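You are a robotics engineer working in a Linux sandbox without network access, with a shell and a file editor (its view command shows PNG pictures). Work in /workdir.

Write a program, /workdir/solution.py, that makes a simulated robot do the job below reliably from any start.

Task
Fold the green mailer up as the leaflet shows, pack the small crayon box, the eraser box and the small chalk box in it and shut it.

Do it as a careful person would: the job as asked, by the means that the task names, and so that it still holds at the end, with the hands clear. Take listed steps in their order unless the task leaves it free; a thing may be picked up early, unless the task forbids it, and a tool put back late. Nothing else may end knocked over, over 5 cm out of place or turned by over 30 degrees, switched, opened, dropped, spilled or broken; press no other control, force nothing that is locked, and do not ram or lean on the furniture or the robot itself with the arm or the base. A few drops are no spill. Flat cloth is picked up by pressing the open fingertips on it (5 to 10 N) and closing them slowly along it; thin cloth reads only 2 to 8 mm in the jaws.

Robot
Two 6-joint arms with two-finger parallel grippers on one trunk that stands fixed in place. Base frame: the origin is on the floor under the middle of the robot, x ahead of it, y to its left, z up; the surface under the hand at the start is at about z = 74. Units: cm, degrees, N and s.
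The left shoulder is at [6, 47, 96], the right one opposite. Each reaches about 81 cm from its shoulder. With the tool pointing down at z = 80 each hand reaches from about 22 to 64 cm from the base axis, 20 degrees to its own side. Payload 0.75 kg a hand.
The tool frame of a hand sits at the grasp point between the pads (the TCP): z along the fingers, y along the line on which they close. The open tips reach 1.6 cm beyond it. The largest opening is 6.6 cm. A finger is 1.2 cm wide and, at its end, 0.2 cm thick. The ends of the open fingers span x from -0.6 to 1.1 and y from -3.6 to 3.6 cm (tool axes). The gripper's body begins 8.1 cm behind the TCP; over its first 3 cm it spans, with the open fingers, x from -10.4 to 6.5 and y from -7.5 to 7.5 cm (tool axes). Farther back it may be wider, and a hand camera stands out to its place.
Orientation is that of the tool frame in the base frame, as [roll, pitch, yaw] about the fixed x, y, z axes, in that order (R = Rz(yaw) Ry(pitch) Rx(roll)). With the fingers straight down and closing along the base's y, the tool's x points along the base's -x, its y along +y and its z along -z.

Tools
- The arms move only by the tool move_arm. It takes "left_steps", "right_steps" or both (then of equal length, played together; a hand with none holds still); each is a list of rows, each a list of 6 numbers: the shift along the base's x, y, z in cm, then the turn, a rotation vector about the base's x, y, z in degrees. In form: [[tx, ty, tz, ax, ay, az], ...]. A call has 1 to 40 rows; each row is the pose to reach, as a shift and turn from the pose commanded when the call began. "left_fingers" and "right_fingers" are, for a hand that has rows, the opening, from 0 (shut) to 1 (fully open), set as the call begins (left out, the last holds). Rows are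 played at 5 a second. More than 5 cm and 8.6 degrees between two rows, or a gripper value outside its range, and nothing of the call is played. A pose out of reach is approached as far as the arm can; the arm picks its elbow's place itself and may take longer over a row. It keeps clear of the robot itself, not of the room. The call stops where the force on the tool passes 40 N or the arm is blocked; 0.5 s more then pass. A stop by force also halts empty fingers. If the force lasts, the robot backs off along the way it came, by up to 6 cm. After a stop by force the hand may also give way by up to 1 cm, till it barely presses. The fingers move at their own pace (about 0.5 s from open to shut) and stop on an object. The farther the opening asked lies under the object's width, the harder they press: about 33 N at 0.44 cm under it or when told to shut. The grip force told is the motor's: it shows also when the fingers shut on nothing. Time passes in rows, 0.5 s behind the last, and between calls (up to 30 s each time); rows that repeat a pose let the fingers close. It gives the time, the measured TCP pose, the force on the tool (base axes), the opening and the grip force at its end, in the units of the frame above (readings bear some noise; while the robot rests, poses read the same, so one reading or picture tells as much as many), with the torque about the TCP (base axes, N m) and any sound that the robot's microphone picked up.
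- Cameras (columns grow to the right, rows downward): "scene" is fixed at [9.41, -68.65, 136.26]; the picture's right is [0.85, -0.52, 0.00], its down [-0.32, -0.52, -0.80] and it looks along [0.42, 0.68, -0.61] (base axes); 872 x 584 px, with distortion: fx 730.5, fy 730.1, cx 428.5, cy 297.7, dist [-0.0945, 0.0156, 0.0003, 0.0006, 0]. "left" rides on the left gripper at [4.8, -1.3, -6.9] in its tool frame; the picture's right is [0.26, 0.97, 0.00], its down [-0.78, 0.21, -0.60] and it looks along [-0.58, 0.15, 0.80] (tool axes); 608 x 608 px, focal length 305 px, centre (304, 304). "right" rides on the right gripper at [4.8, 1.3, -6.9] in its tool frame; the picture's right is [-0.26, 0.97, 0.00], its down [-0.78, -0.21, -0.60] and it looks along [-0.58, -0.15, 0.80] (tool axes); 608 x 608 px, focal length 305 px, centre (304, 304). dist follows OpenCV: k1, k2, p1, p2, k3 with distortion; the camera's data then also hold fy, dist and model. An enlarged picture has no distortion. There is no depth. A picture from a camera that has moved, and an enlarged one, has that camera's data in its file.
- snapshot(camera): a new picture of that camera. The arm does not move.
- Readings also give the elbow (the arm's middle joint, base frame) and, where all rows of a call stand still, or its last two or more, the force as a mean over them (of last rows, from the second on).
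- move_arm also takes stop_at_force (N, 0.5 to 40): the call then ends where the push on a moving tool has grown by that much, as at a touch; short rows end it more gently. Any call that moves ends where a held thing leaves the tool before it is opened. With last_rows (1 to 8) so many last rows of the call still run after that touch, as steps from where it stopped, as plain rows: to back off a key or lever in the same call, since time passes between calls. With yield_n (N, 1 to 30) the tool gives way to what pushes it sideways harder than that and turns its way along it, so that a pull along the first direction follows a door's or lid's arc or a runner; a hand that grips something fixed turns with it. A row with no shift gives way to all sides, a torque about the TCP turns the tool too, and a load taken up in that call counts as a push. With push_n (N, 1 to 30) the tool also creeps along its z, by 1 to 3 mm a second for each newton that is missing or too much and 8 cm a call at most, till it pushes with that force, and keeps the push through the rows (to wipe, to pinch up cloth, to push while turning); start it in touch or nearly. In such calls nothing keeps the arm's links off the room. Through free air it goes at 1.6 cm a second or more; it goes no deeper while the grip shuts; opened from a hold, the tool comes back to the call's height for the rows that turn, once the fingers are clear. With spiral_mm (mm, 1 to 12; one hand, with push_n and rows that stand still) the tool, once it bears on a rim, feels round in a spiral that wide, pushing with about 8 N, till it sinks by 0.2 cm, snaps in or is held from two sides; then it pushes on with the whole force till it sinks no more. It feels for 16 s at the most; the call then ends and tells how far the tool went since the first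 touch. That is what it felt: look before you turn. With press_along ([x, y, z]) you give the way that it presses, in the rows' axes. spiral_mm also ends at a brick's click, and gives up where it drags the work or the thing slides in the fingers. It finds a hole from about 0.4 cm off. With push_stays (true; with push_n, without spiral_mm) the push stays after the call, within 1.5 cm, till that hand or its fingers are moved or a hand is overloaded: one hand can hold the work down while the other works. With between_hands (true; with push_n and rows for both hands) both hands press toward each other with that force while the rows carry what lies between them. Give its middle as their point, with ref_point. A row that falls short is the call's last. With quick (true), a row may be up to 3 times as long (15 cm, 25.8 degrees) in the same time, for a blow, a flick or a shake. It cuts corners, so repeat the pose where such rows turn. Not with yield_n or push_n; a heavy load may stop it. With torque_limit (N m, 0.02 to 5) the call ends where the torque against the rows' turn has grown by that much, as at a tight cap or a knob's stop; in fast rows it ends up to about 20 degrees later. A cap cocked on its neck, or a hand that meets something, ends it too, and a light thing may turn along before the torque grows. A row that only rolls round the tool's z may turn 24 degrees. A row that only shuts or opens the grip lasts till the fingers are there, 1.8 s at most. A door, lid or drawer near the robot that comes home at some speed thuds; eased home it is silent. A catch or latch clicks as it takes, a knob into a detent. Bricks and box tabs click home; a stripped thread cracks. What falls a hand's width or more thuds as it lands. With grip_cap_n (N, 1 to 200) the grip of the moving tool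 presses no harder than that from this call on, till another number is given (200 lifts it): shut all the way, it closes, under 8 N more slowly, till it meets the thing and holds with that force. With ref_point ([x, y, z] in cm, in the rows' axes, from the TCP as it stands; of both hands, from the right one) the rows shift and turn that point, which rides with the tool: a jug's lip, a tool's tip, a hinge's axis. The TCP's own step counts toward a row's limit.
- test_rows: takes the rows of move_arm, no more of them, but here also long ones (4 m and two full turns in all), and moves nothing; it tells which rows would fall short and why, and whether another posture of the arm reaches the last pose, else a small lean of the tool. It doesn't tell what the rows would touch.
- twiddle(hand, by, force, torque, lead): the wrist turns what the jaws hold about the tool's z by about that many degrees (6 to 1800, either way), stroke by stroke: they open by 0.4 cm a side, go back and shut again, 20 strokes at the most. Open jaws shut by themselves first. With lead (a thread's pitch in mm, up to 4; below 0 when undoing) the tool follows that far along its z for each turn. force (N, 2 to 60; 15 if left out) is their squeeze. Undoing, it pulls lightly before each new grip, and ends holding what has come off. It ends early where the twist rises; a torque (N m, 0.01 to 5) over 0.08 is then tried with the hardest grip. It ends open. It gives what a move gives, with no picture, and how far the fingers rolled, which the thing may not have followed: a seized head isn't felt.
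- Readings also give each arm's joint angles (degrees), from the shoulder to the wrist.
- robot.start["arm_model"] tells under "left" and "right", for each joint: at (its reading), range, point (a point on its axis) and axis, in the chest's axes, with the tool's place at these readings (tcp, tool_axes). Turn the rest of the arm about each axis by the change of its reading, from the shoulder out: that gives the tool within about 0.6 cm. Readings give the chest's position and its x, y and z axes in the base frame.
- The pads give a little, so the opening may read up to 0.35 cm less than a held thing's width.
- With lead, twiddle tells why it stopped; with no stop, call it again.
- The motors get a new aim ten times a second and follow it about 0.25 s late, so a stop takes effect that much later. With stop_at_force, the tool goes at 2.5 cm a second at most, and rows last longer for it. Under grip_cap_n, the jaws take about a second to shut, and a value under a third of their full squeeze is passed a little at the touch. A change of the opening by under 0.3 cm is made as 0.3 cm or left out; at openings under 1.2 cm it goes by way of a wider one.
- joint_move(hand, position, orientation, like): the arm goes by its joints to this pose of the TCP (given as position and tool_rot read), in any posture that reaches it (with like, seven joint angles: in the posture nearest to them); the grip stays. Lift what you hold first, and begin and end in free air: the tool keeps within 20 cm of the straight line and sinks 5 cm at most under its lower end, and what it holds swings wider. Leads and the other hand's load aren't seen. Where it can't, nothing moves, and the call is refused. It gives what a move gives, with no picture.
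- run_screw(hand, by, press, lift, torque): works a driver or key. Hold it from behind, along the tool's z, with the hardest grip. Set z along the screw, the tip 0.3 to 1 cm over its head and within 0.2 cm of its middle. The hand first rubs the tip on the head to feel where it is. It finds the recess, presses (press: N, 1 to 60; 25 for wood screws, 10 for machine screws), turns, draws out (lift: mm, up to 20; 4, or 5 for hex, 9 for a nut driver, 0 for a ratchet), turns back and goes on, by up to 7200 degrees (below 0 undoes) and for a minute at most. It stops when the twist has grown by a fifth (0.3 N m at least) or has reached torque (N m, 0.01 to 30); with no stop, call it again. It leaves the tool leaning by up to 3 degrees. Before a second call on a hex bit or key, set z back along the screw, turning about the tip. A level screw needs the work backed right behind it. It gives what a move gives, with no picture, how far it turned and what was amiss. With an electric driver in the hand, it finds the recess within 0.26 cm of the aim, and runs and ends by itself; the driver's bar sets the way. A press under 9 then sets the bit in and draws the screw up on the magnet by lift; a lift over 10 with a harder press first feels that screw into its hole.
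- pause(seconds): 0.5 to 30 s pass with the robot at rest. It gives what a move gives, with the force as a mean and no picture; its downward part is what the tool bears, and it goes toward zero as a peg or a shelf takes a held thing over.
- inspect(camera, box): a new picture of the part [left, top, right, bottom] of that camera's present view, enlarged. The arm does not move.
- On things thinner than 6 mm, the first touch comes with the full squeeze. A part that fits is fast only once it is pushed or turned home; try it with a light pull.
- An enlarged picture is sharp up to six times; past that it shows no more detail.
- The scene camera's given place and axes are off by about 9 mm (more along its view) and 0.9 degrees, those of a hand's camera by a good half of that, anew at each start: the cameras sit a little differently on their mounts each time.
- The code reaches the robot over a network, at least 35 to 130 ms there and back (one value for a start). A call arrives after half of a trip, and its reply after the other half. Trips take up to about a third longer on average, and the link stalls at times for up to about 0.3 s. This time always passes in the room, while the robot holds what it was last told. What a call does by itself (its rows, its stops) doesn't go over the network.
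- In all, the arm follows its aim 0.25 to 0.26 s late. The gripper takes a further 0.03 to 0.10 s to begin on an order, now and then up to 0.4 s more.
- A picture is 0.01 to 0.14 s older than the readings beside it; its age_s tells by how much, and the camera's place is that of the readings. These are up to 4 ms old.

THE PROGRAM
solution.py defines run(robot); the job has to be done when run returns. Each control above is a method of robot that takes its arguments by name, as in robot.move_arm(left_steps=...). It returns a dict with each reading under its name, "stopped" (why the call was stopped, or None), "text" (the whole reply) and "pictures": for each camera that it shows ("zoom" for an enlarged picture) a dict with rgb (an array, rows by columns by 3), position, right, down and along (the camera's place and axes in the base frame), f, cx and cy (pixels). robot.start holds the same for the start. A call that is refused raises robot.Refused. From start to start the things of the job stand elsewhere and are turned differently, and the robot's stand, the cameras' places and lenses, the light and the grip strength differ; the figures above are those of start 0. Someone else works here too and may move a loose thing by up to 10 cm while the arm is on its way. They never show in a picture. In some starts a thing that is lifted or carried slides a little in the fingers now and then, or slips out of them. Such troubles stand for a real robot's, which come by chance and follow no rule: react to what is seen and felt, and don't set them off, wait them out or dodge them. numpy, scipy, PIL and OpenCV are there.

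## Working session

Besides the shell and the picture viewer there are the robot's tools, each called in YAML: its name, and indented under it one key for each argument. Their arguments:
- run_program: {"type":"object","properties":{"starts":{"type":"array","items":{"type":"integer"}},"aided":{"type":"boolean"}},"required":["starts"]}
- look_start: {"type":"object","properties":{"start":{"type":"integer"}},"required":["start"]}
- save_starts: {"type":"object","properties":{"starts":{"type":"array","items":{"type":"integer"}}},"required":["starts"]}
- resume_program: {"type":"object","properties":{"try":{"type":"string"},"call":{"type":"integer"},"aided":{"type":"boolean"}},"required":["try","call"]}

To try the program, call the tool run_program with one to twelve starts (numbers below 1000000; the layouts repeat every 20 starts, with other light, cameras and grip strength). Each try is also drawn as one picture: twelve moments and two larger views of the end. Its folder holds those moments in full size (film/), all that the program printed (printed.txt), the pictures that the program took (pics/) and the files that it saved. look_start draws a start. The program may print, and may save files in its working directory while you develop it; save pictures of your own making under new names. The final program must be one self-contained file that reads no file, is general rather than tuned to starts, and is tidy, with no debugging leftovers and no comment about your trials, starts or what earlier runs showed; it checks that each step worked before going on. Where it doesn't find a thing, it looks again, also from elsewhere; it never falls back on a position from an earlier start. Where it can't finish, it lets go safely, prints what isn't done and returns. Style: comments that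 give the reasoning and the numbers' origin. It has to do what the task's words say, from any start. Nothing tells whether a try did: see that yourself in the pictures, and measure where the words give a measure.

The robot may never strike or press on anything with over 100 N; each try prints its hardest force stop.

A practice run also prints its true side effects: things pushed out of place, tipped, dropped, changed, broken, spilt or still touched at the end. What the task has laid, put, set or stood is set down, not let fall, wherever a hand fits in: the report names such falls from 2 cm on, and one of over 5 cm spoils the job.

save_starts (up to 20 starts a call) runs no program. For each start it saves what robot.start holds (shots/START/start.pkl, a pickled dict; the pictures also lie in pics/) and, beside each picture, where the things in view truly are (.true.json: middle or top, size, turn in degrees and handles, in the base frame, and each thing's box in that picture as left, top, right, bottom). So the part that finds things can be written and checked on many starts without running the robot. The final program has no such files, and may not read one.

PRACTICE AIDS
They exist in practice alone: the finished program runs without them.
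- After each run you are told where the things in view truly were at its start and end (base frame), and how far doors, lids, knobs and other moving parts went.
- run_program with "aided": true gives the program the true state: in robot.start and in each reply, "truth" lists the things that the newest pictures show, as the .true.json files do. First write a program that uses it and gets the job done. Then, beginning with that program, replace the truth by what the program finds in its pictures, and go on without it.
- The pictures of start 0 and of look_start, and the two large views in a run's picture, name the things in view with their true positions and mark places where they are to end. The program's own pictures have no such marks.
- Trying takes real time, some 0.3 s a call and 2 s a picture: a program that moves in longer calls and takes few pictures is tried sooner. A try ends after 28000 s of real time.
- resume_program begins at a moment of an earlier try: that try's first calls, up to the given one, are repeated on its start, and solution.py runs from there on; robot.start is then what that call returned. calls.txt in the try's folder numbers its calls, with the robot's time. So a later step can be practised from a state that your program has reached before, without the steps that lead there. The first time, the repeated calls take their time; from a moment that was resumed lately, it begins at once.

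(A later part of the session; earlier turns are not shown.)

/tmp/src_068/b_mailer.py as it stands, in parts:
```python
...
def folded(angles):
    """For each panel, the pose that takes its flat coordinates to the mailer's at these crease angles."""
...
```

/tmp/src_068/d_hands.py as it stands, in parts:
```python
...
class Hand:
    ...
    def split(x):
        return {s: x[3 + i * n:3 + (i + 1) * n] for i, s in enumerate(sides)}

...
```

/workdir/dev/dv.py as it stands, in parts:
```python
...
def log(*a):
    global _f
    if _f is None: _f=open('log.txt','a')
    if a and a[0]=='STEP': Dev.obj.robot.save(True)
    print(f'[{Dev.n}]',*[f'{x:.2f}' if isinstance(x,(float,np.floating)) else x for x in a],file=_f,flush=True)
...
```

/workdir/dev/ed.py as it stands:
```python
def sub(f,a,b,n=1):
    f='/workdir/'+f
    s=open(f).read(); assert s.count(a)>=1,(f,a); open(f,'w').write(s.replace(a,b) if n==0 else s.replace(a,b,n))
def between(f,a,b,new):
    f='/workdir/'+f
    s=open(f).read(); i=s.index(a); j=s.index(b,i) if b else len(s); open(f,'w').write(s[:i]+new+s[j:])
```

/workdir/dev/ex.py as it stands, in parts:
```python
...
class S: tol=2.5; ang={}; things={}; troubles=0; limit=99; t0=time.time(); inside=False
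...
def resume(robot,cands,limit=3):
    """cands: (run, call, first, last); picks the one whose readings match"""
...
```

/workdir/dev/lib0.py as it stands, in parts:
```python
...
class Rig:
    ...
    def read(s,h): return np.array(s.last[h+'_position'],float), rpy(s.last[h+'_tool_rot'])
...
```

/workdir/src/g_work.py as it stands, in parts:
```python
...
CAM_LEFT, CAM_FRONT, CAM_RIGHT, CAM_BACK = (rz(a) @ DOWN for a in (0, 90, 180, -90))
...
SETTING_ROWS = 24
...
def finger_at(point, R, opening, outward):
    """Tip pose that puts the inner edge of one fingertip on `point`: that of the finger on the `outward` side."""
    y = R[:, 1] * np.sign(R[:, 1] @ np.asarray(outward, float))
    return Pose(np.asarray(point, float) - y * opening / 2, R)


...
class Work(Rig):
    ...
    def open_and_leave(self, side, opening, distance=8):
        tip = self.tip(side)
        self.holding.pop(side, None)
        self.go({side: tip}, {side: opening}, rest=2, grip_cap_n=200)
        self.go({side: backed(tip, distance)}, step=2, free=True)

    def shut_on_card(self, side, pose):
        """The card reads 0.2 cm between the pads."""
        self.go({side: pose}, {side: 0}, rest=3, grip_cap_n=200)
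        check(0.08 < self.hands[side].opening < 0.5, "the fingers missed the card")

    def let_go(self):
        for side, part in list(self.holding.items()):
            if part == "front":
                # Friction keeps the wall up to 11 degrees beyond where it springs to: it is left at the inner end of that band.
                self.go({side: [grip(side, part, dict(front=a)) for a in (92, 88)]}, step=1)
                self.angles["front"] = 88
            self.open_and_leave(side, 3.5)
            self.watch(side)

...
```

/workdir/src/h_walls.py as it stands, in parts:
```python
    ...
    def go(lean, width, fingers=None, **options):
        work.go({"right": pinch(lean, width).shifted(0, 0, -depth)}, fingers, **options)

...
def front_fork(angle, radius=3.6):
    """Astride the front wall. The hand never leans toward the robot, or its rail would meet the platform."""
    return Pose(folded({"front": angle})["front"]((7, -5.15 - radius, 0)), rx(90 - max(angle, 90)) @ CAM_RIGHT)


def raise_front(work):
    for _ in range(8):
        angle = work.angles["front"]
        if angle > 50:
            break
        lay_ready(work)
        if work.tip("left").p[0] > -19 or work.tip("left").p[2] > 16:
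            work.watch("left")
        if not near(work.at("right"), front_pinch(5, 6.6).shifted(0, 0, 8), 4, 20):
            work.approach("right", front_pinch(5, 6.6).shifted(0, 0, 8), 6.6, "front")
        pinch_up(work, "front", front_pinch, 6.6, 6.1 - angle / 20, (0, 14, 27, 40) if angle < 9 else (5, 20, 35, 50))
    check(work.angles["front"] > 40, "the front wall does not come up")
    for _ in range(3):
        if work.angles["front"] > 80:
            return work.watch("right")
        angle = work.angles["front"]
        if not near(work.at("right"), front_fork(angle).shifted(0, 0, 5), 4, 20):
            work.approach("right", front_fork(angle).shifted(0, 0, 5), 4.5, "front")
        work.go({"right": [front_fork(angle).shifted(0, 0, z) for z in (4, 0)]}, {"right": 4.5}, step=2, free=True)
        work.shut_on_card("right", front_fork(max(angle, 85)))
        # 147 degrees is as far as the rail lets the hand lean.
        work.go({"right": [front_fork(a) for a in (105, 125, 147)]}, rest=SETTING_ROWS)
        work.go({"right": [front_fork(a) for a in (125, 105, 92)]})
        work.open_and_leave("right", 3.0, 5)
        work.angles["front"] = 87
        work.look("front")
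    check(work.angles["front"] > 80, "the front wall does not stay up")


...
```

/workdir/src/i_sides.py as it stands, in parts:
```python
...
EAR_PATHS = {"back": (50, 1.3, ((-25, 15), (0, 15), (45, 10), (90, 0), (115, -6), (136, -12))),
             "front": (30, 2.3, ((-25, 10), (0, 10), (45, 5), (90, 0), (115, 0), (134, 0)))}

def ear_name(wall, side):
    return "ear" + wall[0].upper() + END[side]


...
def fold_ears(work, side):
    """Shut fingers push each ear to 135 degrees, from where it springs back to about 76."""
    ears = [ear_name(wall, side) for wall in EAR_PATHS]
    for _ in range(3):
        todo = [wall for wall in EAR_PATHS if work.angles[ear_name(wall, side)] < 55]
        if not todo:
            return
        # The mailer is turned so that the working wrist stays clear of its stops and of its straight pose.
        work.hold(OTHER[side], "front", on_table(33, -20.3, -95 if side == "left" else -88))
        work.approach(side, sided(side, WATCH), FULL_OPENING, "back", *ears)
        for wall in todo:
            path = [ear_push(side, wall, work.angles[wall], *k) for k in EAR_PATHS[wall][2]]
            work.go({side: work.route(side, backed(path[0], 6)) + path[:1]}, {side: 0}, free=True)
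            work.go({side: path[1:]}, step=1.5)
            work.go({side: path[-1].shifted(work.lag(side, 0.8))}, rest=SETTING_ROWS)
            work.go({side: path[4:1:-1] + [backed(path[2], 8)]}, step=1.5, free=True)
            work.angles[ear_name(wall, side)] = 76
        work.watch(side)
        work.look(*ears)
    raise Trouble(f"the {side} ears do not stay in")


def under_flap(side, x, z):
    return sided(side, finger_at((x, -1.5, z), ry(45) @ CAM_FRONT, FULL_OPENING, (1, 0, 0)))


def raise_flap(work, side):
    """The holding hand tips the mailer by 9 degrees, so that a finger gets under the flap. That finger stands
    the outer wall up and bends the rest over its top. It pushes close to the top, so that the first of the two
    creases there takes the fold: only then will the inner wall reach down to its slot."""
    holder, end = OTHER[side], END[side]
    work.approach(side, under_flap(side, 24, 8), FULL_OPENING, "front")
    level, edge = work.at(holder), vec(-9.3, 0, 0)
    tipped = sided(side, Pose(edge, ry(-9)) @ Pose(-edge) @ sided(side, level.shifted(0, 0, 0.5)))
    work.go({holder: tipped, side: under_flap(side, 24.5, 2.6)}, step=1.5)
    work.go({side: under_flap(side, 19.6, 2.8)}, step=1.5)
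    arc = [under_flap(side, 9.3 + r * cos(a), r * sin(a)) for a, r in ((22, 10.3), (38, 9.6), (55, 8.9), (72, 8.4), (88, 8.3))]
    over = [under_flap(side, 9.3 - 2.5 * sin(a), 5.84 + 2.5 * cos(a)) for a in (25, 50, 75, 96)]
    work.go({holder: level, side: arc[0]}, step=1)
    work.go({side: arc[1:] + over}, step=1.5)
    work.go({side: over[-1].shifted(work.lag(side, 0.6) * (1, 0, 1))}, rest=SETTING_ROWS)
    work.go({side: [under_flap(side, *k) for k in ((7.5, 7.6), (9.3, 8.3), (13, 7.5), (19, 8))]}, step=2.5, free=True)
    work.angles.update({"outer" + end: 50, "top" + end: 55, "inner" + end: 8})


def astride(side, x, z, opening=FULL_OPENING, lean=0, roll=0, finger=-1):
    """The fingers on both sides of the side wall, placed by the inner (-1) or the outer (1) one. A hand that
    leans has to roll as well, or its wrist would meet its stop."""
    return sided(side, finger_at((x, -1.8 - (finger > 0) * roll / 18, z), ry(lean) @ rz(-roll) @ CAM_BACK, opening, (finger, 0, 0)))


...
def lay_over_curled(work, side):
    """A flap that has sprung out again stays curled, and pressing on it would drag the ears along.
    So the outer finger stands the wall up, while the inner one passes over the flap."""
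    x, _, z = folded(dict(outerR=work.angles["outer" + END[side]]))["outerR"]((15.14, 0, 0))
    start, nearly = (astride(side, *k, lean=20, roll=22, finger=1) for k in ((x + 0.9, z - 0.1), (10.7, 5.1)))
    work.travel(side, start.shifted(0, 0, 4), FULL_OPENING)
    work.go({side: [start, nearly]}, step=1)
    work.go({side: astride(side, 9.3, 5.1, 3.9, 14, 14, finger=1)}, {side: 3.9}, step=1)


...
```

```bash
cd /workdir; dev/lg 200 | grep -v "LOOK\|hold:\|shut_on"
```

```text
070_start1
[220] RESUME ('068_start1', 220, 5, 6) 0.03
[220] STEP 5 roll the right side wall
[221] let_go:120 l e[0 0 0] F[2 0 0] w0.17 front=88 back=70 earFL=78 earBL=76 earFR=77 mailer(32.7,-20.5,74.2,-87,0)
[222] open_and_leave:108 l e[0.1 -0.1 0] F[8 2 -2] w3.46 front=84
[224] watch:103 earBR=81
[235] raise_flap:57 l e[0.1 0.1 0.3] F[5 3 -2] w0.17 | r e[0 0.1 0.1] F[-1 -2 2] w6.61 outerL=9 mailer(32.5,-20.4,75.6,-87,9)
[236] raise_flap:58 r e[-0.1 0.1 -0.1] F[2 4 -2] w6.61 
[237] raise_flap:61 l e[0.2 0.3 0.8] F[-5 -3 5] w0.17 | r e[0 0.1 -0.1] F[2 3 -4] w6.61 outerR=17 topR=8 innerR=7 mailer(32.7,-20.7,74.3,-87,1)
[238] raise_flap:62 r e[-0.1 0.3 0.3] F[2 0 7] w6.54 front=80 earFR=90 earBR=90 outerR=90 topR=63 innerR=40
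[239] raise_flap:63 r e[-0.1 0.3 0.2] F[-1 1 6] w6.54 topR=69 innerR=45
[240] raise_flap:64 outerL=1 outerR=50 topR=38 innerR=24
[245] lay_over:83 earFR=79
[246] lay_over:85 r e[-0.2 0 0.1] F[-2 0 5] w6.61 earFR=88 outerR=80 topR=64 innerR=49
[247] roll_flap:131 r e[-0.2 0.1 0.1] F[2 -3 3] w3.92 outerR=88 topR=77 innerR=68
[248] roll_flap:132 r e[-0.1 0.1 0.1] F[3 -2 3] w2.73 earFR=91 innerR=86
[249] clamp:104 r e[-0.2 0.2 0.1] F[-3 2 1] w0.88 topR=68 innerR=112 mailer(32.8,-19.9,74.1,-92,0)
[250] draw_down:116 r e[-0.2 0.3 0.4] F[0 -2 13] w0.91 
[251] draw_down:120 r e[-0.2 0 0] F[-4 3 -3] w1.61 innerR=108 mailer(33.0,-20.2,74.1,-90,0)
[252] draw_down:121 r e[-0.2 0 0] F[-3 2 1] w1.65 topR=64
[253] draw_down:122 r e[0 -0.1 -0.1] F[-3 3 0] w0.88 innerR=114
[254] draw_down:123 r e[0.1 0.1 0.5] F[8 -7 21] w0.91 topR=68
[255] draw_down:120 r e[-0.2 0 0] F[-3 3 -3] w1.71 topR=65 innerR=107
[256] draw_down:121 r e[-0.1 0 -0.1] F[-2 3 -4] w1.44 
[257] draw_down:122 r e[0 -0.1 -0.1] F[-3 3 0] w0.88 innerR=114
[258] draw_down:123 r e[0.1 0.1 0.5] F[8 -6 20] w0.91 topR=68
[259] roll_flap:135 r e[0 -0.2 -0.1] F[-1 1 -3] w3.11 topR=63 innerR=105
[260] roll_flap:136 earFR=79 outerR=51 topR=41 innerR=67
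[267] NOTE right hand out of reach, approached as far as the arm can: row 13 (row 13: joint 6 at its end (1 is at the shoulder); short by 0.3 cm and 5.0 degrees)
[268] lay_over_curled:93 earBR=84
[269] lay_over_curled:94 r e[0 0.1 0.3] F[4 -5 12] w6.61 earFR=87 earBR=88 outerR=80
[270] lay_over_curled:95 r e[0.2 0.2 0.4] F[8 -8 19] w3.95 earFR=90 outerR=90
[271] roll_flap:131 r e[-0.2 0.1 0] F[2 -3 2] w3.92 outerR=88 topR=54 innerR=94
[272] roll_flap:132 r e[-0.2 0.1 0] F[2 -2 2] w2.8 topR=60 innerR=101 mailer(33.4,-20.0,74.1,-91,0)
[273] clamp:104 r e[-0.2 0.2 0.2] F[-3 3 0] w0.84 outerR=90 topR=63 innerR=116
[274] draw_down:116 r e[-0.1 0.3 0.4] F[0 -1 14] w0.91 
[275] draw_down:120 r e[-0.3 0.1 0] F[-4 3 -2] w1.61 innerR=110 mailer(33.8,-20.1,74.1,-90,0)
[276] draw_down:121 r e[-0.2 0.1 0] F[-3 3 -3] w1.65 topR=60
[277] draw_down:122 r e[0.1 0 0] F[-2 2 -3] w0.88 topR=64 innerR=116
[278] draw_down:123 r e[0.2 0.1 0.6] F[9 -9 23] w0.91 back=90
[279] draw_down:120 r e[-0.1 0 0] F[-3 2 -2] w1.65 innerR=110
[280] draw_down:121 r e[-0.1 0 0] F[-4 3 -4] w1.65 
[281] draw_down:122 r e[0.2 -0.1 -0.1] F[-2 1 -3] w0.88 innerR=116
[282] draw_down:123 r e[0.2 0.1 0.6] F[9 -9 22] w0.91 lid=1 topR=66
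[283] roll_flap:135 r e[-0.1 0 0] F[-2 0 -3] w3.11 topR=61 innerR=105
[284] roll_flap:136 earFR=79 outerR=52 topR=41 innerR=69
[292] NOTE right hand out of reach, approached as far as the arm can: row 13 (row 13: joint 6 at its end (1 is at the shoulder); short by 0.3 cm and 6.0 degrees)
[294] lay_over_curled:94 r e[0.2 0.1 0.2] F[5 -3 11] w6.61 earFR=86 outerR=77
[295] lay_over_curled:95 r e[0.1 0.1 0.4] F[7 -7 17] w3.92 earFR=90 outerR=90 topR=37
[296] roll_flap:131 r e[-0.3 0.1 0.2] F[1 -2 2] w3.92 outerR=88 topR=52 innerR=94
[297] roll_flap:132 r e[-0.1 0.1 0.1] F[2 -3 2] w2.83 topR=59 innerR=101
[298] clamp:104 r e[-0.2 0.2 0.1] F[-2 1 6] w0.88 outerR=90 innerR=118 mailer(32.8,-20.0,74.1,-91,0)
[299] draw_down:116 r e[-0.2 0.3 0.3] F[0 -1 13] w0.91 topR=62
[300] draw_down:120 r e[-0.1 0 0] F[-3 2 -3] w1.65 innerR=112 mailer(32.3,-20.4,74.2,-90,0)
[301] draw_down:121 r e[0 -0.1 -0.1] F[-2 1 -3] w1.61 topR=60
[302] draw_down:122 r e[0.1 -0.2 0] F[-1 1 0] w0.88 topR=62 innerR=118
[303] draw_down:123 r e[0.2 0.1 0.7] F[9 -9 23] w0.91 wingR=-3
[304] draw_down:120 r e[-0.1 0 0] F[-3 2 0] w1.61 innerR=110
[305] draw_down:121 r e[-0.1 -0.1 -0.1] F[-2 3 -4] w1.65 mailer(32.1,-20.5,74.4,-90,2)
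[306] draw_down:122 r e[0.1 -0.1 -0.1] F[-1 2 -4] w0.88 innerR=117
[307] draw_down:123 r e[0.1 0.1 0.6] F[9 -9 21] w0.91 topR=65 mailer(32.3,-20.3,74.1,-90,0)
[308] roll_flap:135 r e[-0.2 0 -0.1] F[0 -2 -3] w3.11 topR=60 innerR=105
[309] roll_flap:136 earFR=79 outerR=52 topR=41 innerR=70
[310] watch:103 mailer(31.9,-20.5,74.2,-91,0)
[316] NOTE right hand out of reach, approached as far as the arm can: row 13 (row 13: joint 6 at its end (1 is at the shoulder); short by 0.3 cm and 3.0 degrees)
[318] lay_over_curled:94 r e[0.1 0.1 0.2] F[6 -4 12] w6.61 earFR=86 outerR=78
[319] lay_over_curled:95 r e[0.1 0.2 0.4] F[10 -8 20] w3.95 earFR=90 outerR=90
[320] STOPPED stopped in row 11 (right hand): the force on the tool passed its limit at 40 N (the readings are from after the stop); the commanded pose is now the measured one
[320] roll_flap:131 r e[0 0 0] F[-2 3 -3] w3.92 mailer(32.3,-20.2,74.2,-91,1)
[320] TROUBLE stopped in row 11 (right hand): the force on the tool passed its limit at 40 N (the readings are from after the stop); the commanded pose is now the measured one
[321] open_and_leave:108 r e[0 0 0] F[-1 3 -3] w3.92 
[322] open_and_leave:109 earFR=78
[323] open_and_leave:108 l e[0 0 0] F[0 1 -1] w2.48 back=84
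[324] open_and_leave:109 earBR=81 outerR=51 mailer(31.9,-19.8,74.1,-87,0)
[338] fold_side:161 back=85
[341] NOTE right hand out of reach, approached as far as the arm can: row 13 (row 13: joint 6 at its end (1 is at the shoulder); short by 0.3 cm and 5.0 degrees)
[343] lay_over_curled:94 r e[0.1 0.2 0.2] F[6 -4 13] w6.61 earFR=86 earBR=87 outerR=77 mailer(32.3,-20.5,74.1,-91,0)
[344] lay_over_curled:95 r e[0.1 0.2 0.5] F[7 -6 16] w3.92 earFR=93 earBR=99 outerR=91
[345] STOPPED stopped in row 12 (right hand): the force on the tool passed its limit at 40 N (the readings are from after the stop); the commanded pose is now the measured one
[345] roll_flap:131 r e[0 0 0] F[1 0 7] w3.95 
[345] TROUBLE stopped in row 12 (right hand): the force on the tool passed its limit at 40 N (the readings are from after the stop); the commanded pose is now the measured one
[347] END 400s cpu 10 {'move_arm': array([97 , 358.93]), 'snapshot': array([29 , 30.74]), 'inspect': array([1 , 1.39])}
```

```bash
cd /workdir; grep -E "^ *(219|220|221|269|270|320)\b" runs/070_start1/calls.txt | cut -c1-150; ls runs/070_start1/film; for s in 1 3 7 9 11 12 13; do dev/lg 200 068 $s | grep -E "raise_flap:61" | sed -E 's/.*(outer.*)/\1/' | tr '\n' '|'; echo; done; dev/lg 220 070 | grep -E "LOOK" | sed -n 3,8p
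```

```text
219 430.9 s snapshot
220 431.1 s snapshot
221 433.3 s move_arm
269 538.4 s move_arm
270 540.5 s move_arm
320 638.2 s move_arm
00_431s.png
01_464s.png
02_487s.png
03_528s.png
04_560s.png
05_575s.png
06_609s.png
07_623s.png
08_644s.png
09_661s.png
10_670s.png
11_684s.png
outerR=90 topR=64 innerR=33|
outerR=90 topR=81 innerR=14|outerL=90 topL=80|
outerR=90 topR=82 innerR=11|outerL=90 topL=78|
outerR=90 topR=75 innerR=20|outerL=90 topL=78|
outerR=90 topR=83 innerR=11|outerL=90 topL=80|
outerR=90 topR=64 innerR=32|
outerR=90 topR=84 innerR=11|outerL=90 topL=81|outerL=82 topL=-8 innerL=114|[401] raise_flap:61 l e[-0.1 0 0.1] F[-5 -3 2] w5.01 earFL=87 topL=3 innerL=108|[414] raise_flap:61 l e[0.1 -0.2 0] F[-6 -3 2] w5.01 |[441] raise_flap:61 l e[0 0.1 0.2] F[-5 -3 2] w5.01 |
[244] LOOK fold_side:161 2 371 0.81 moved [-0.1 0] 0 off [0.33 0.29] -0.2 {'topR': (53, 38), 'innerR': (7, 24)}
[263] LOOK fold_side:165 2 398 0.85 [317, 331] moved [-0.1 0.8] 1 off [0.21 0.19] 0.4 {'topR': (47, 41), 'innerR': (64, 67)}
[266] LOOK fold_side:161 2 411 0.88 moved [-0.1 0.1] 0 off [0.31 0.28] 0.3 {'topR': (45, 41), 'innerR': (65, 67)}
[287] LOOK fold_side:165 2 396 0.86 [288, 334] moved [0 0.6] 0 off [0.34 0.19] 0.7 {'topR': (47, 41), 'innerR': (64, 69)}
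[291] LOOK fold_side:161 2 385 0.85 moved [0 0.1] 1 off [0.29 0.3] 0.6 {'topR': (45, 41), 'innerR': (65, 69)}
[312] LOOK fold_side:165 2 397 0.87 [287, 338] moved [-0.2 -0.8] -1 off [0.35 0.45] 0.3 {'topR': (46, 41), 'innerR': (64, 70)}
```

View /workdir/runs/070_start1/film.png

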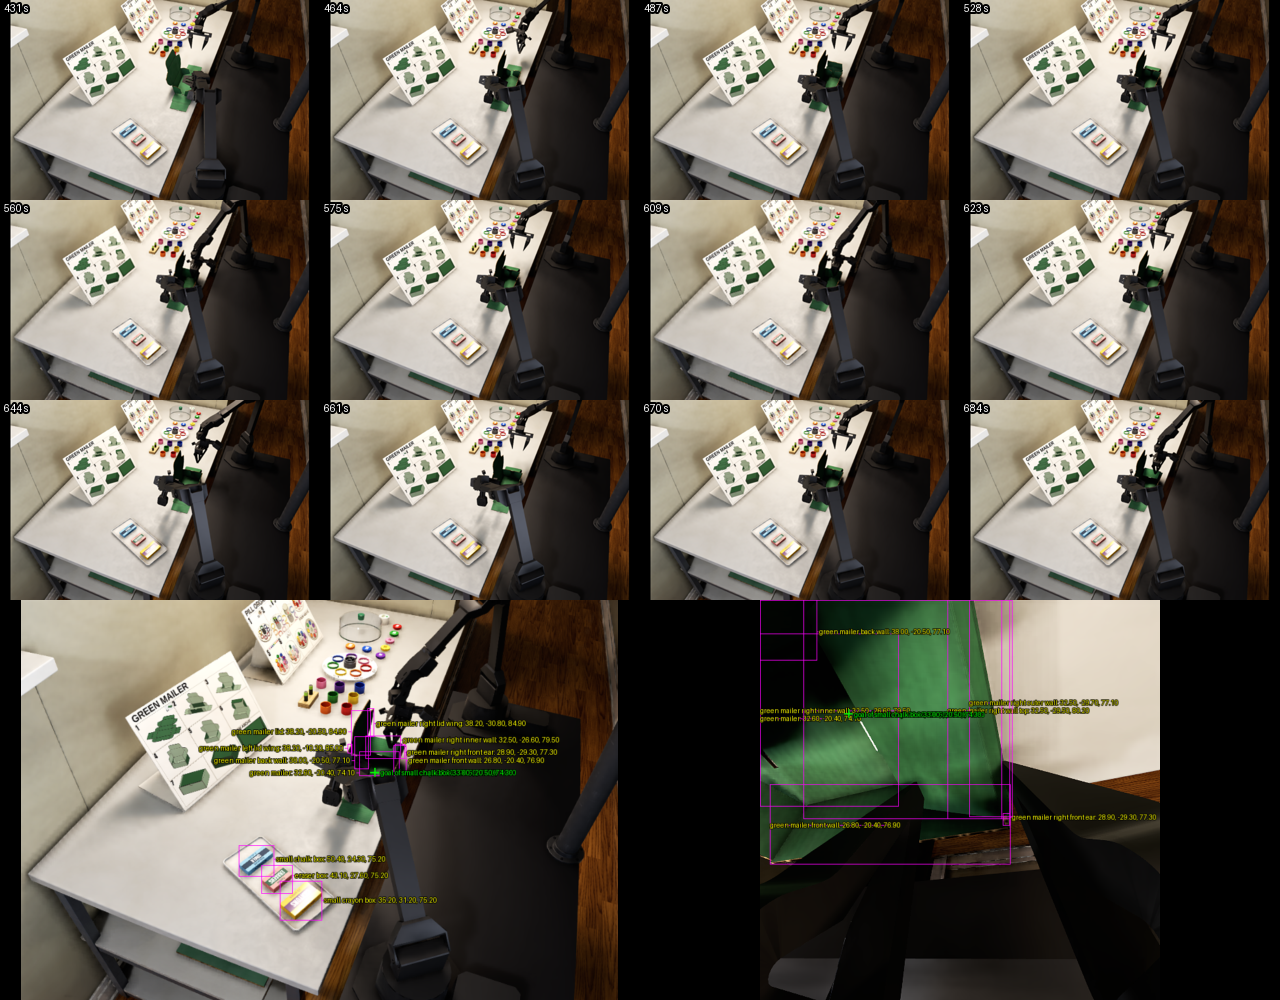

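```bash
cd /workdir; cat > /tmp/e.py <<'E'
from ed import *
f='src/h_walls.py'
sub(f,'''def raise_front(work):''','''def front_press(angle, radius, lean):
    """The upper fingertip on the front wall, with the wall's edge loose between jaws that are 1.3 cm open."""
    return finger_at(folded({"front": angle})["front"]((7, -5.15 - radius, -CARD / 2)), rx(-lean) @ CAM_RIGHT, 1.3, (0, -1, 1))


def raise_front(work):
    """The wall has to be folded nearly flat onto the bottom to stay upright. If it leant outward,
    its ears would stand in the way of the side walls' tops."""''')
between(f,'''        # 147 degrees is as far''','''        work.open_and_leave("right", 3.0, 5)''','''        # 145 degrees is as far as the rail lets the hand lean.
        work.go({"right": [front_fork(a) for a in (105, 125, 145)]})
        work.go({"right": front_press(147, 3.7, 55)}, {"right": 1.3}, step=1, rest=2)
        work.go({"right": [front_press(158, 4.3, 52), front_press(168, 4.6, 48)]}, step=1, rest=SETTING_ROWS)
        work.go({"right": [front_press(158, 4.3, 52), front_fork(145)]}, step=1)
        work.shut_on_card("right", front_fork(140))
        work.go({"right": [front_fork(a) for a in (125, 105, 92)]})
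''')
sub(f,'''        work.angles["front"] = 87
''','''        work.angles["front"] = 92
''')
f='src/i_sides.py'
sub(f,'((x + 0.9, z - 0.1), (10.7, 5.1))','((x + 0.7, z - 0.7), (10.6, 4.6))')
sub(f,'lean=20, roll=22','lean=20, roll=27')
sub(f,'astride(side, 9.3, 5.1, 3.9, 14, 14, finger=1)','astride(side, 9.4, 4.6, 3.9, 14, 14, finger=1)')
f='src/g_work.py'
sub(f,'''for a in (92, 88)]}, step=1)
                self.angles["front"] = 88''','''for a in (88, 91)]}, step=1)
                self.angles["front"] = 90''')
E
dev/py /tmp/e.py; grep -h "STEP" runs/068_start1/log.txt; dev/lg 200 068 1 | awk '/STEP 1/,/STEP 2/' | tail -14
cat > solution.py <<'E'
import sys; sys.path.insert(0,'/workdir/dev')
from ex import *
def run(robot):
    resume(robot,[('068_start1',int(open('/workdir/runs/068_start1/log.txt').read().split('] STEP 1 ')[0].split('[')[-1]),1,6),('068_start19',158,2,4)],limit=0)
E
```

```text
[0] STEP 0 find the flat mailer
[43] STEP 1 fold the front wall up
[128] STEP 2 fold the back wall up
[172] STEP 3 fold the left ears in
[194] STEP 4 fold the right ears in
[220] STEP 5 roll the right side wall
[107] pinch_up:109 r e[-0.1 0.6 0.2] F[1 -2 5] w2.2 front=80 mailer(33.2,-20.1,74.1,-67,0)
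[108] pinch_up:109 r e[-0.1 0.1 0.1] F[1 -4 2] w0.28 front=118 mailer(32.7,-20.3,74.2,-67,0)
[109] pinch_up:109 r e[-0.1 -0.1 0.5] F[1 -8 11] w0.28 front=132 mailer(33.2,-20.1,74.1,-67,0)
[111] pinch_up:115 r e[-0.1 0 0.5] F[0 -1 10] w0.24 front=92
[112] pinch_up:118 r e[-0.1 -0.2 -0.1] F[1 2 -3] w0.24 
[113] pinch_up:119 r e[0 -0.3 0] F[0 1 -3] w2.45 front=77
[114] pinch_up:120 r e[-0.2 -0.1 0] F[0 0 -4] w2.45 
[118] LOOK pinch_up:123 3 768 0.95 [732, 732] moved [-0.1 0.5] 0 off [0.64 0.28] 0.3 {'front': (78, 77)}
[120] shut_on_card:113 r e[0 0 0] F[1 -4 1] w0.17 front=89
[121] raise_front:156 r e[-0.1 0.2 0.2] F[0 -6 5] w0.21 front=143 earFL=-13 earFR=-13 mailer(34.0,-19.5,74.2,-67,1)
[122] raise_front:157 r e[0 0.1 0] F[0 4 -2] w0.17 front=91 earFL=-1 earFR=-1 mailer(33.6,-19.7,74.3,-67,1)
[123] open_and_leave:108 r e[-0.1 0 0] F[1 -3 0] w2.97 front=84
[127] LOOK raise_front:160 3 706 0.91 moved [-0.3 -0.1] 0 off [0.17 0.11] -0.1 {'front': (89, 84)}
[128] STEP 2 fold the back wall up
```

```bash
cd /workdir; ls runs/068_start1/st/118.pkl; cat > solution.py <<'E'
import sys; sys.path.insert(0,'/workdir/dev')
from ex import *
def run(robot):
    resume(robot,[('068_start1',118,1,6),('068_start19',158,2,4)],limit=0)
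E
dev/lg 200 068 1 | awk '/STEP 1/,/STEP 2/' | grep -v LOOK | sed -E 's/ r e/ /' | head -50
```

```text
runs/068_start1/st/118.pkl
[43] STEP 1 fold the front wall up
[49] drag:66 l e[0.3 0.1 0.7] F[-7 -3 12] w0.0 | [0 0.1 0.6] F[4 -7 12] w0.0 
[50] drag:67 l e[0.3 0.8 0.8] F[-7 1 7] w0.0 | [-0.3 0.6 0.6] F[-3 4 3] w0.0 mailer(34.4,-18.3,74.1,-68,0)
[51] drag:72 l e[0.4 0.8 0.8] F[5 3 1] w0.0 | [-0.1 0.8 0.5] F[-2 5 4] w0.0 mailer(33.9,-18.7,74.2,-68,0)
[61] drag:66 l e[0.5 0 1] F[-8 1 8] w0.0 | [0 -0.1 0.3] F[2 -9 14] w0.0 
[62] drag:67 l e[0.6 0.7 1] F[-7 2 6] w0.0 | [-0.1 0.5 0.3] F[-1 5 2] w0.0 mailer(33.3,-20.1,74.1,-66,0)
[63] drag:72 l e[0.7 0.8 1] F[5 2 2] w0.0 | [0 0.5 0.3] F[2 5 2] w0.0 mailer(32.8,-20.3,74.2,-66,0)
[74] pinch_up:101 [0 0 0.3] F[1 -1 18] w6.58 
[75] pinch_up:103 [0 0 0.3] F[1 -11 22] w5.98 
[76] pinch_up:109 [-0.1 0.1 0.3] F[1 -7 16] w5.92 front=14
[77] pinch_up:109 [0 0 0.4] F[0 -7 14] w5.49 front=26
[78] pinch_up:109 [0 -0.2 0.5] F[0 -10 16] w5.49 front=40
[80] pinch_up:115 [0 0.2 0.1] F[0 4 0] w2.31 front=16
[81] pinch_up:118 [0.1 0.1 -0.1] F[1 -3 1] w0.0 
[82] pinch_up:119 [0.1 0.1 -0.1] F[-1 1 0] w0.8 
[83] pinch_up:120 [0.1 0.2 0] F[0 1 -2] w0.8 
[89] pinch_up:101 [-0.1 0.1 0.2] F[-1 -2 12] w6.54 
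[90] pinch_up:103 [-0.1 0.2 0.3] F[0 -9 18] w5.77 
[91] pinch_up:109 [-0.1 0.2 0.3] F[0 -5 12] w5.35 front=31
[92] pinch_up:109 [-0.1 0 0.5] F[0 -7 14] w5.28 front=47
[93] pinch_up:109 [-0.1 0 0.6] F[0 -6 12] w5.25 front=62
[95] pinch_up:115 [-0.1 0 0.5] F[0 0 10] w5.18 front=38
[96] STOPPED stopped in row 2 (right hand): the held thing left the tool; the commanded pose is now the measured one
[97] pinch_up:118 [-0.1 -0.1 0.2] F[0 -4 10] w4.13 front=41 mailer(33.2,-20.2,74.1,-67,0)
[98] pinch_up:119 [0 -0.1 0.2] F[0 0 1] w4.93 front=34
[99] pinch_up:120 [0 0 -0.1] F[0 0 -2] w4.93 
[105] pinch_up:101 [0 0.1 0.2] F[1 -5 10] w6.54 
[106] pinch_up:103 [0 0.7 0.3] F[1 -5 13] w3.92 front=48 mailer(33.6,-19.9,74.1,-67,0)
[107] pinch_up:109 [-0.1 0.6 0.2] F[1 -2 5] w2.2 front=80 mailer(33.2,-20.1,74.1,-67,0)
[108] pinch_up:109 [-0.1 0.1 0.1] F[1 -4 2] w0.28 front=118 mailer(32.7,-20.3,74.2,-67,0)
[109] pinch_up:109 [-0.1 -0.1 0.5] F[1 -8 11] w0.28 front=132 mailer(33.2,-20.1,74.1,-67,0)
[111] pinch_up:115 [-0.1 0 0.5] F[0 -1 10] w0.24 front=92
[112] pinch_up:118 [-0.1 -0.2 -0.1] F[1 2 -3] w0.24 
[113] pinch_up:119 [0 -0.3 0] F[0 1 -3] w2.45 front=77
[114] pinch_up:120 [-0.2 -0.1 0] F[0 0 -4] w2.45 
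[120] shut_on_card:113 [0 0 0] F[1 -4 1] w0.17 front=89
[121] raise_front:156 [-0.1 0.2 0.2] F[0 -6 5] w0.21 front=143 earFL=-13 earFR=-13 mailer(34.0,-19.5,74.2,-67,1)
[122] raise_front:157 [0 0.1 0] F[0 4 -2] w0.17 front=91 earFL=-1 earFR=-1 mailer(33.6,-19.7,74.3,-67,1)
[123] open_and_leave:108 [-0.1 0 0] F[1 -3 0] w2.97 front=84
[128] STEP 2 fold the back wall up
```

resume_program:
  try: "068_start1"
  call: 118
  aided: true

```text
start 1: the program ran to its end; ended at 266 s after 40 calls; force stops 0; side effects: none; picture: runs/071_start1/film.png
truly, at the start (base frame, cm): green mailer middle [39.0, -4.9, 74.1], turned -78.0 degrees; small crayon box middle [35.2, 31.2, 75.2], turned 69.0 degrees; green mailer inside top [39.3, -4.9, 74.3], turned -78.0 degrees; eraser box middle [43.1, 27.6, 75.2], turned 69.0 degrees; small chalk box middle [50.4, 24.3, 75.2], turned 69.0 degrees; green mailer front wall middle [31.1, -6.7, 74.1], turned to 0.0 degrees (shut 90.0, open 0.0); green mailer left front ear middle [28.8, 4.3, 74.1], turned to -0.0 degrees (shut 90.0, open 0.0); green mailer right front ear middle [33.7, -17.6, 74.1], turned to -0.0 degrees (shut 90.0, open 0.0); green mailer left outer wall middle [36.3, 7.0, 74.1], turned to -0.0 degrees (shut 90.0, open 0.0); green mailer left wall top middle [35.6, 10.2, 74.1], turned to -0.0 degrees (shut 90.0, open 0.0); supply tray middle [43.1, 27.6, 74.5], turned 66.0 degrees; green mailer right outer wall middle [41.6, -16.9, 74.1], turned to -0.0 degrees (shut 90.0, open 0.0); green mailer back wall middle [46.8, -3.2, 74.1], turned to -0.0 degrees (shut 90.0, open 0.0); green mailer left inner wall middle [34.9, 13.3, 74.1], turned to -0.0 degrees (shut 90.0, open 0.0); green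 mailer right wall top middle [42.3, -20.1, 74.1], turned to -0.0 degrees (shut 90.0, open 0.0); green mailer left back ear middle [44.2, 7.7, 74.1], turned to 0.0 degrees (shut 90.0, open 0.0)
truly, at the end (base frame, cm): green mailer middle [31.7, -16.7, 74.2], turned -69.0 degrees; small crayon box middle [35.2, 31.2, 75.2], turned 69.0 degrees; green mailer inside top [32.1, -16.5, 74.3], turned -69.0 degrees; eraser box middle [43.1, 27.6, 75.2], turned 69.0 degrees; small chalk box middle [50.4, 24.3, 75.2], turned 69.0 degrees; green mailer right back ear middle [43.1, -24.3, 74.7], turned to 15.2 degrees (shut 90.0, open 0.0); green mailer right lid wing middle [50.3, -20.6, 74.2], turned to 0.3 degrees (shut 90.0, open 0.0); green mailer right outer wall middle [36.1, -28.1, 74.2], turned to -0.0 degrees (shut 90.0, open 0.0); green mailer right wall top middle [37.2, -31.1, 74.2], turned to 0.2 degrees (shut 90.0, open 0.0); green mailer right inner wall middle [38.3, -34.1, 74.2], turned to -0.0 degrees (shut 90.0, open 0.0); green mailer back wall middle [39.2, -13.8, 74.2], turned to -0.0 degrees (shut 90.0, open 0.0); green mailer left front ear middle [22.4, -8.2, 76.9], turned to -1.3 degrees (shut 90.0, open 0.0); green mailer lid middle [46.6, -11.0, 74.2], turned to 0.0 degrees (shut 90.0, open 0.0); green mailer left inner wall middle [25.0, 0.8, 74.2], turned to -0.0 degrees (shut 90.0, open 0.0); green mailer left wall top middle [26.2, -2.2, 74.2], turned to 0.3 degrees (shut 90.0, open 0.0); green mailer right front ear middle [30.4, -29.2, 76.9], turned to -1.3 degrees (shut 90.0, open 0.0)
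truly, parts that move: green mailer front wall turns from 90 (shut) to 0 (open) degrees: 0 at the start, 0 to 140.1 on the way, 81.3 at the end; green mailer left front ear turns from 90 (shut) to 0 (open) degrees: -0 at the start, -6 to 0.2 on the way, -1.3 at the end; green mailer right front ear turns from 90 (shut) to 0 (open) degrees: -0 at the start, -6 to 0.1 on the way, -1.3 at the end; green mailer left outer wall turns from 90 (shut) to 0 (open) degrees: -0 at the start, -0 to 0.3 on the way, -0 at the end; green mailer left wall top turns from 90 (shut) to 0 (open) degrees: -0 at the start, -0 to 0.5 on the way, 0.3 at the end; green mailer right outer wall turns from 90 (shut) to 0 (open) degrees: -0 at the start, -0 to 0.2 on the way, -0 at the end; green mailer back wall turns from 90 (shut) to 0 (open) degrees: -0 at the start, -0.1 to 3.5 on the way, -0 at the end; green mailer left inner wall turns from 90 (shut) to 0 (open) degrees: -0 at the start, -0 to -0 on the way, -0 at the end
Trouble at 'fold the back wall up': the fingers missed the card
```

```bash
cd /workdir; dev/lg 200 | grep -v "LOOK\|hold:\|shut_on\|fold_ears\|pinch_up" | head -90
```

```text
071_start1
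[118] RESUME ('068_start1', 118, 1, 6) 0.07
[118] STEP 1 fold the front wall up
[119] raise_front:161 front=77 mailer(33.3,-20.1,74.2,-67,0)
[121] raise_front:164 r e[-0.1 0 0.2] F[0 -7 6] w0.21 front=140 earFL=-6 earFR=-6 mailer(33.9,-19.6,74.2,-67,1)
[122] raise_front:165 r e[-0.1 -0.1 0.3] F[1 -8 7] w1.4 front=137 earFL=-2 earFR=-2
[123] raise_front:166 r e[-0.1 0 0.6] F[-1 3 5] w1.44 mailer(35.5,-18.8,74.1,-64,0)
[124] raise_front:167 r e[0 0 0] F[0 3 -2] w1.33 front=123
[126] raise_front:169 r e[0 -0.1 -0.1] F[0 5 -2] w0.17 front=86 mailer(33.6,-19.7,75.3,-67,6)
[127] open_and_leave:108 r e[-0.1 0 0] F[0 1 1] w2.97 front=81 back=0 mailer(33.5,-19.8,74.2,-67,0)
[132] STEP 2 fold the back wall up
[146] STOPPED stopped in row 2 (right hand): the held thing left the tool; the commanded pose is now the measured one
[155] raise_back:210 earBR=4 mailer(32.0,-17.2,74.2,-69,0)
[156] TROUBLE the fingers missed the card
[158] END 95s cpu 3 {'move_arm': array([28 , 73.55]), 'snapshot': array([10 , 9.62]), 'pause': array([1 , 7.78]), 'inspect': array([1 , 1.02])}
```

```bash
cd /workdir; dev/lg 200 071 | sed -n '/STEP 2/,$p' | cut -c1-170; cat > /tmp/e.py <<'E'
from ed import *
f='src/h_walls.py'
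between(f,'def front_press','    for _ in range(8):','def raise_front(work):\n')
between(f,'''        # 145 degrees is as far''','''        work.open_and_leave("right", 3.0, 5)''','''        # At 147 degrees the ears' lower edges meet the side walls, and the rail nearly meets the blank.
        work.go({"right": [front_fork(a) for a in (105, 125, 147)]}, rest=SETTING_ROWS)
        work.go({"right": [front_fork(a) for a in (125, 105, 92)]})
''')
sub(f,'''        work.angles["front"] = 92
''','''        work.angles["front"] = 87
''')
f='src/g_work.py'
sub(f,'''for a in (88, 91)]}, step=1)
                self.angles["front"] = 90''','''for a in (92, 88)]}, step=1)
                self.angles["front"] = 86''')
f='src/i_sides.py'
sub(f,'(115, 0), (134, 0))','(115, 0), (134, 0), (146, 0))')
sub(f,'work.angles[ear_name(wall, side)] = 76','work.angles[ear_name(wall, side)] = 0.58 * EAR_PATHS[wall][2][-1][0]')
between(f,'    over = [under_flap','    work.angles.update({"outer" + end: 50','''    over = [under_flap(side, *k) for k in ((8.2, 8.1), (7.3, 7.3), (7.0, 6.9), (9.0, 6.5), (9.7, 6.0), (9.7, 5.3))]
    work.go({holder: level, side: arc[0]}, step=1)
    work.go({side: arc[1:] + over[:3]}, step=1.5, rest=8)
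    work.go({side: over[3:5]}, step=1)
    work.go({side: over[5]}, step=1, rest=SETTING_ROWS)
    work.go({side: [under_flap(side, *k) for k in ((11, 6.6), (13, 7.2), (19, 8))]}, step=2, free=True)
''')
E
dev/py /tmp/e.py; cat > solution.py <<'E'
import sys; sys.path.insert(0,'/workdir/dev')
from ex import *
def run(robot):
    S.tol=1.2
    resume(robot,[('068_start1',194,4,6),('068_start1',220,5,6),('068_start19',158,2,4)],limit=0)
E
ls runs/068_start1/st/194.pkl
```

```text
[132] STEP 2 fold the back wall up
[136] LOOK approach_ear:192 3 712 0.94 moved [0 0] 0 off [0.38 0.14] -0.3 {'earBR': (0, 0)}
[138] pinch_up:102 r e[0 0.2 0.7] F[0 -4 14] w5.77 
[139] pinch_up:104 r e[0 0.3 0.8] F[2 -4 18] w5.14 
[140] pinch_up:110 r e[0.1 0.4 0.9] F[2 -9 14] w4.97 earBR=18
[141] pinch_up:110 r e[0.4 0.5 0.9] F[3 -7 14] w4.44 earBR=25
[142] pinch_up:110 r e[0.6 0.5 1] F[5 -9 16] w4.44 earBR=33
[143] pinch_up:110 r e[0.5 0.5 1.1] F[3 -7 15] w4.44 earBR=49
[145] pinch_up:116 r e[0.6 0.6 1] F[1 1 8] w4.27 earBR=25
[146] STOPPED stopped in row 2 (right hand): the held thing left the tool; the commanded pose is now the measured one
[147] pinch_up:119 r e[-0.1 -0.1 -0.2] F[2 -4 2] w0.0 earBR=19 mailer(33.1,-18.4,74.2,-68,0)
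[148] pinch_up:120 r e[-0.1 0 -0.2] F[0 1 0] w0.8 
[149] pinch_up:121 r e[-0.2 -0.2 -0.3] F[0 -1 -3] w0.8 
[153] LOOK pinch_up:124 3 746 0.94 [701, 701] moved [-1.5 0.2] -1 off [0.34 0.09] 0.1 {'earBR': (19, 20)}
[155] raise_back:210 earBR=4 mailer(32.0,-17.2,74.2,-69,0)
[156] shut_on_card:113 r e[-0.1 0 -0.1] F[1 7 -3] w0.0 earBR=15 mailer(31.7,-16.7,74.2,-69,0)
[156] TROUBLE the fingers missed the card
[158] END 95s cpu 3 {'move_arm': array([28 , 73.55]), 'snapshot': array([10 , 9.62]), 'pause': array([1 , 7.78]), 'inspect': array([1 , 1.02])}
runs/068_start1/st/194.pkl
```

resume_program:
  try: "068_start1"
  call: 194
  aided: true

```text
start 1: the program ran to its end; ended at 494 s after 53 calls; force stops 0; side effects: kit mailer lid is still touched; picture: runs/072_start1/film.png
truly, at the start (base frame, cm): green mailer middle [39.0, -4.9, 74.1], turned -78.0 degrees; small crayon box middle [35.2, 31.2, 75.2], turned 69.0 degrees; green mailer inside top [39.3, -4.9, 74.3], turned -78.0 degrees; eraser box middle [43.1, 27.6, 75.2], turned 69.0 degrees; small chalk box middle [50.4, 24.3, 75.2], turned 69.0 degrees; green mailer front wall middle [31.1, -6.7, 74.1], turned to 0.0 degrees (shut 90.0, open 0.0); green mailer left front ear middle [28.8, 4.3, 74.1], turned to -0.0 degrees (shut 90.0, open 0.0); green mailer right front ear middle [33.7, -17.6, 74.1], turned to -0.0 degrees (shut 90.0, open 0.0); green mailer left outer wall middle [36.3, 7.0, 74.1], turned to -0.0 degrees (shut 90.0, open 0.0); green mailer left wall top middle [35.6, 10.2, 74.1], turned to -0.0 degrees (shut 90.0, open 0.0); supply tray middle [43.1, 27.6, 74.5], turned 66.0 degrees; green mailer right outer wall middle [41.6, -16.9, 74.1], turned to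 -0.0 degrees (shut 90.0, open 0.0); green mailer back wall middle [46.8, -3.2, 74.1], turned to -0.0 degrees (shut 90.0, open 0.0); green mailer left inner wall middle [34.9, 13.3, 74.1], turned to -0.0 degrees (shut 90.0, open 0.0); green mailer right wall top middle [42.3, -20.1, 74.1], turned to -0.0 degrees (shut 90.0, open 0.0); green mailer left back ear middle [44.2, 7.7, 74.1], turned to 0.0 degrees (shut 90.0, open 0.0)
truly, at the end (base frame, cm): green mailer middle [32.8, -20.9, 74.1], turned -87.0 degrees; small crayon box middle [35.2, 31.2, 75.2], turned 69.0 degrees; green mailer inside top [33.2, -20.8, 74.3], turned -87.0 degrees; eraser box middle [43.1, 27.6, 75.2], turned 69.0 degrees; small chalk box middle [50.4, 24.3, 75.2], turned 69.0 degrees; green mailer left lid wing middle [37.6, -10.3, 85.0], turned to 0.1 degrees (shut 90.0, open 0.0); green mailer left back ear middle [35.4, -11.2, 77.0], turned to 76.4 degrees (shut 90.0, open 0.0); green mailer lid middle [38.0, -20.6, 84.9], turned to 4.2 degrees (shut 90.0, open 0.0); green mailer right inner wall middle [33.4, -35.2, 81.7], turned to 1.3 degrees (shut 90.0, open 0.0); green mailer back wall middle [38.1, -20.6, 77.1], turned to 87.6 degrees (shut 90.0, open 0.0); green mailer left front ear middle [29.1, -11.5, 77.1], turned to 77.8 degrees (shut 90.0, open 0.0); green mailer left outer wall middle [32.2, -8.6, 74.2], turned to 0.8 degrees (shut 90.0, open 0.0); green mailer tuck flap middle [37.8, -20.6, 92.5], turned to 0.0 degrees (shut 90.0, open 0.0); green mailer right wall top middle [33.4, -34.2, 78.7], turned to 25.2 degrees (shut 90.0, open 0.0); green mailer left wall top middle [32.1, -5.4, 74.2], turned to 0.2 degrees (shut 90.0, open 0.0); green mailer right lid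 wing middle [38.5, -30.9, 85.0], turned to 0.3 degrees (shut 90.0, open 0.0)
truly, parts that move: green mailer front wall turns from 90 (shut) to 0 (open) degrees: 0 at the start, 0 to 142.7 on the way, 84.4 at the end; green mailer left front ear turns from 90 (shut) to 0 (open) degrees: -0 at the start, -13 to 134.8 on the way, 77.8 at the end; green mailer right front ear turns from 90 (shut) to 0 (open) degrees: -0 at the start, -13 to 152.2 on the way, 88.8 at the end; green mailer left outer wall turns from 90 (shut) to 0 (open) degrees: -0 at the start, -0.1 to 9.1 on the way, 0.8 at the end; green mailer left wall top turns from 90 (shut) to 0 (open) degrees: -0 at the start, -0 to 0.3 on the way, 0.2 at the end; green mailer right outer wall turns from 90 (shut) to 0 (open) degrees: -0 at the start, -0 to 90.5 on the way, 47.3 at the end; green mailer back wall turns from 90 (shut) to 0 (open) degrees: -0 at the start, -0 to 138.9 on the way, 87.6 at the end; green mailer left inner wall turns from 90 (shut) to 0 (open) degrees: -0 at the start, -0.1 to -0 on the way, -0.1 at the end
Trouble at 'roll the right side wall': a pose is out of reach
```

```bash
cd /workdir; dev/lg 200 | grep -v "LOOK\|shut_on" | sed -E 's/ mailer\([^)]*\)//' | head -100
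```

```text
072_start1
[194] RESUME ('068_start1', 194, 4, 6) 0.05
[194] STEP 4 fold the right ears in
[195] let_go:120 r e[-0.2 0.2 0.1] F[-2 3 -1] w0.17 front=88 back=72 earFL=78 earBR=2
[196] open_and_leave:108 r e[0 0 0] F[0 1 -1] w3.46 front=84
[198] watch:103 earBL=76
[205] hold:135 l e[0.3 0.2 0.7] F[5 4 2] w0.17 front=84
[206] hold:139 l e[0 0.7 0.7] F[-1 0 2] w0.17
[207] fold_ears:32
[211] fold_ears:36 r e[0 0.1 -0.1] F[2 1 -3] w0.0 earBR=136
[212] fold_ears:37 r e[0 0 -0.1] F[1 2 -3] w0.0 earBR=134
[213] fold_ears:38 earBR=77
[215] fold_ears:36 r e[0.2 0.1 0] F[1 3 -2] w0.0 back=71 earFR=150
[216] fold_ears:37 r e[0.1 0 0] F[1 3 -2] w0.0 earFR=152
[217] fold_ears:38 earFR=89
[220] STEP 5 roll the right side wall
[221] let_go:120 l e[0.1 0.2 0] F[8 4 -2] w0.17 front=88
[222] open_and_leave:108 l e[0 -0.1 -0.1] F[6 2 -2] w3.46 front=84
[231] hold:135 l e[0.1 0.4 0.8] F[4 4 1] w0.17 back=88 lid=4
[235] raise_flap:57 l e[0.1 0.2 0.4] F[3 2 0] w0.17 | r e[0 0.1 0.1] F[-2 -3 2] w6.61 back=90 lid=2 outerL=9
[236] raise_flap:58 r e[0 0.1 -0.1] F[1 1 -3] w6.61 
[237] raise_flap:61 l e[0.2 0.4 0.8] F[-5 -2 5] w0.17 | r e[0 0.1 -0.1] F[1 3 -4] w6.61 outerR=17 topR=8 innerR=7
[238] raise_flap:62 r e[0.1 0.3 0.1] F[4 -3 4] w6.61 back=87 lid=4 earFR=90 earBR=90 outerR=90 topR=52 innerR=11
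[239] raise_flap:63 r e[0 0.1 0.1] F[1 2 2] w6.61 earFR=89 earBR=89 outerR=84 topR=27 innerR=1
[240] raise_flap:64 r e[0.2 0.1 0] F[1 1 2] w6.61 topR=26
[241] raise_flap:65 outerL=1 outerR=47
[245] NOTE right hand out of reach, approached as far as the arm can: row 14 (row 14: joint 6 at its end (1 is at the shoulder); short by 1.8 cm and 2.0 degrees)
[245] TROUBLE a pose is out of reach
[247] END 173s cpu 4 {'move_arm': array([37 , 151.2]), 'snapshot': array([15 , 17.54]), 'inspect': array([1 , 1.28])}
```

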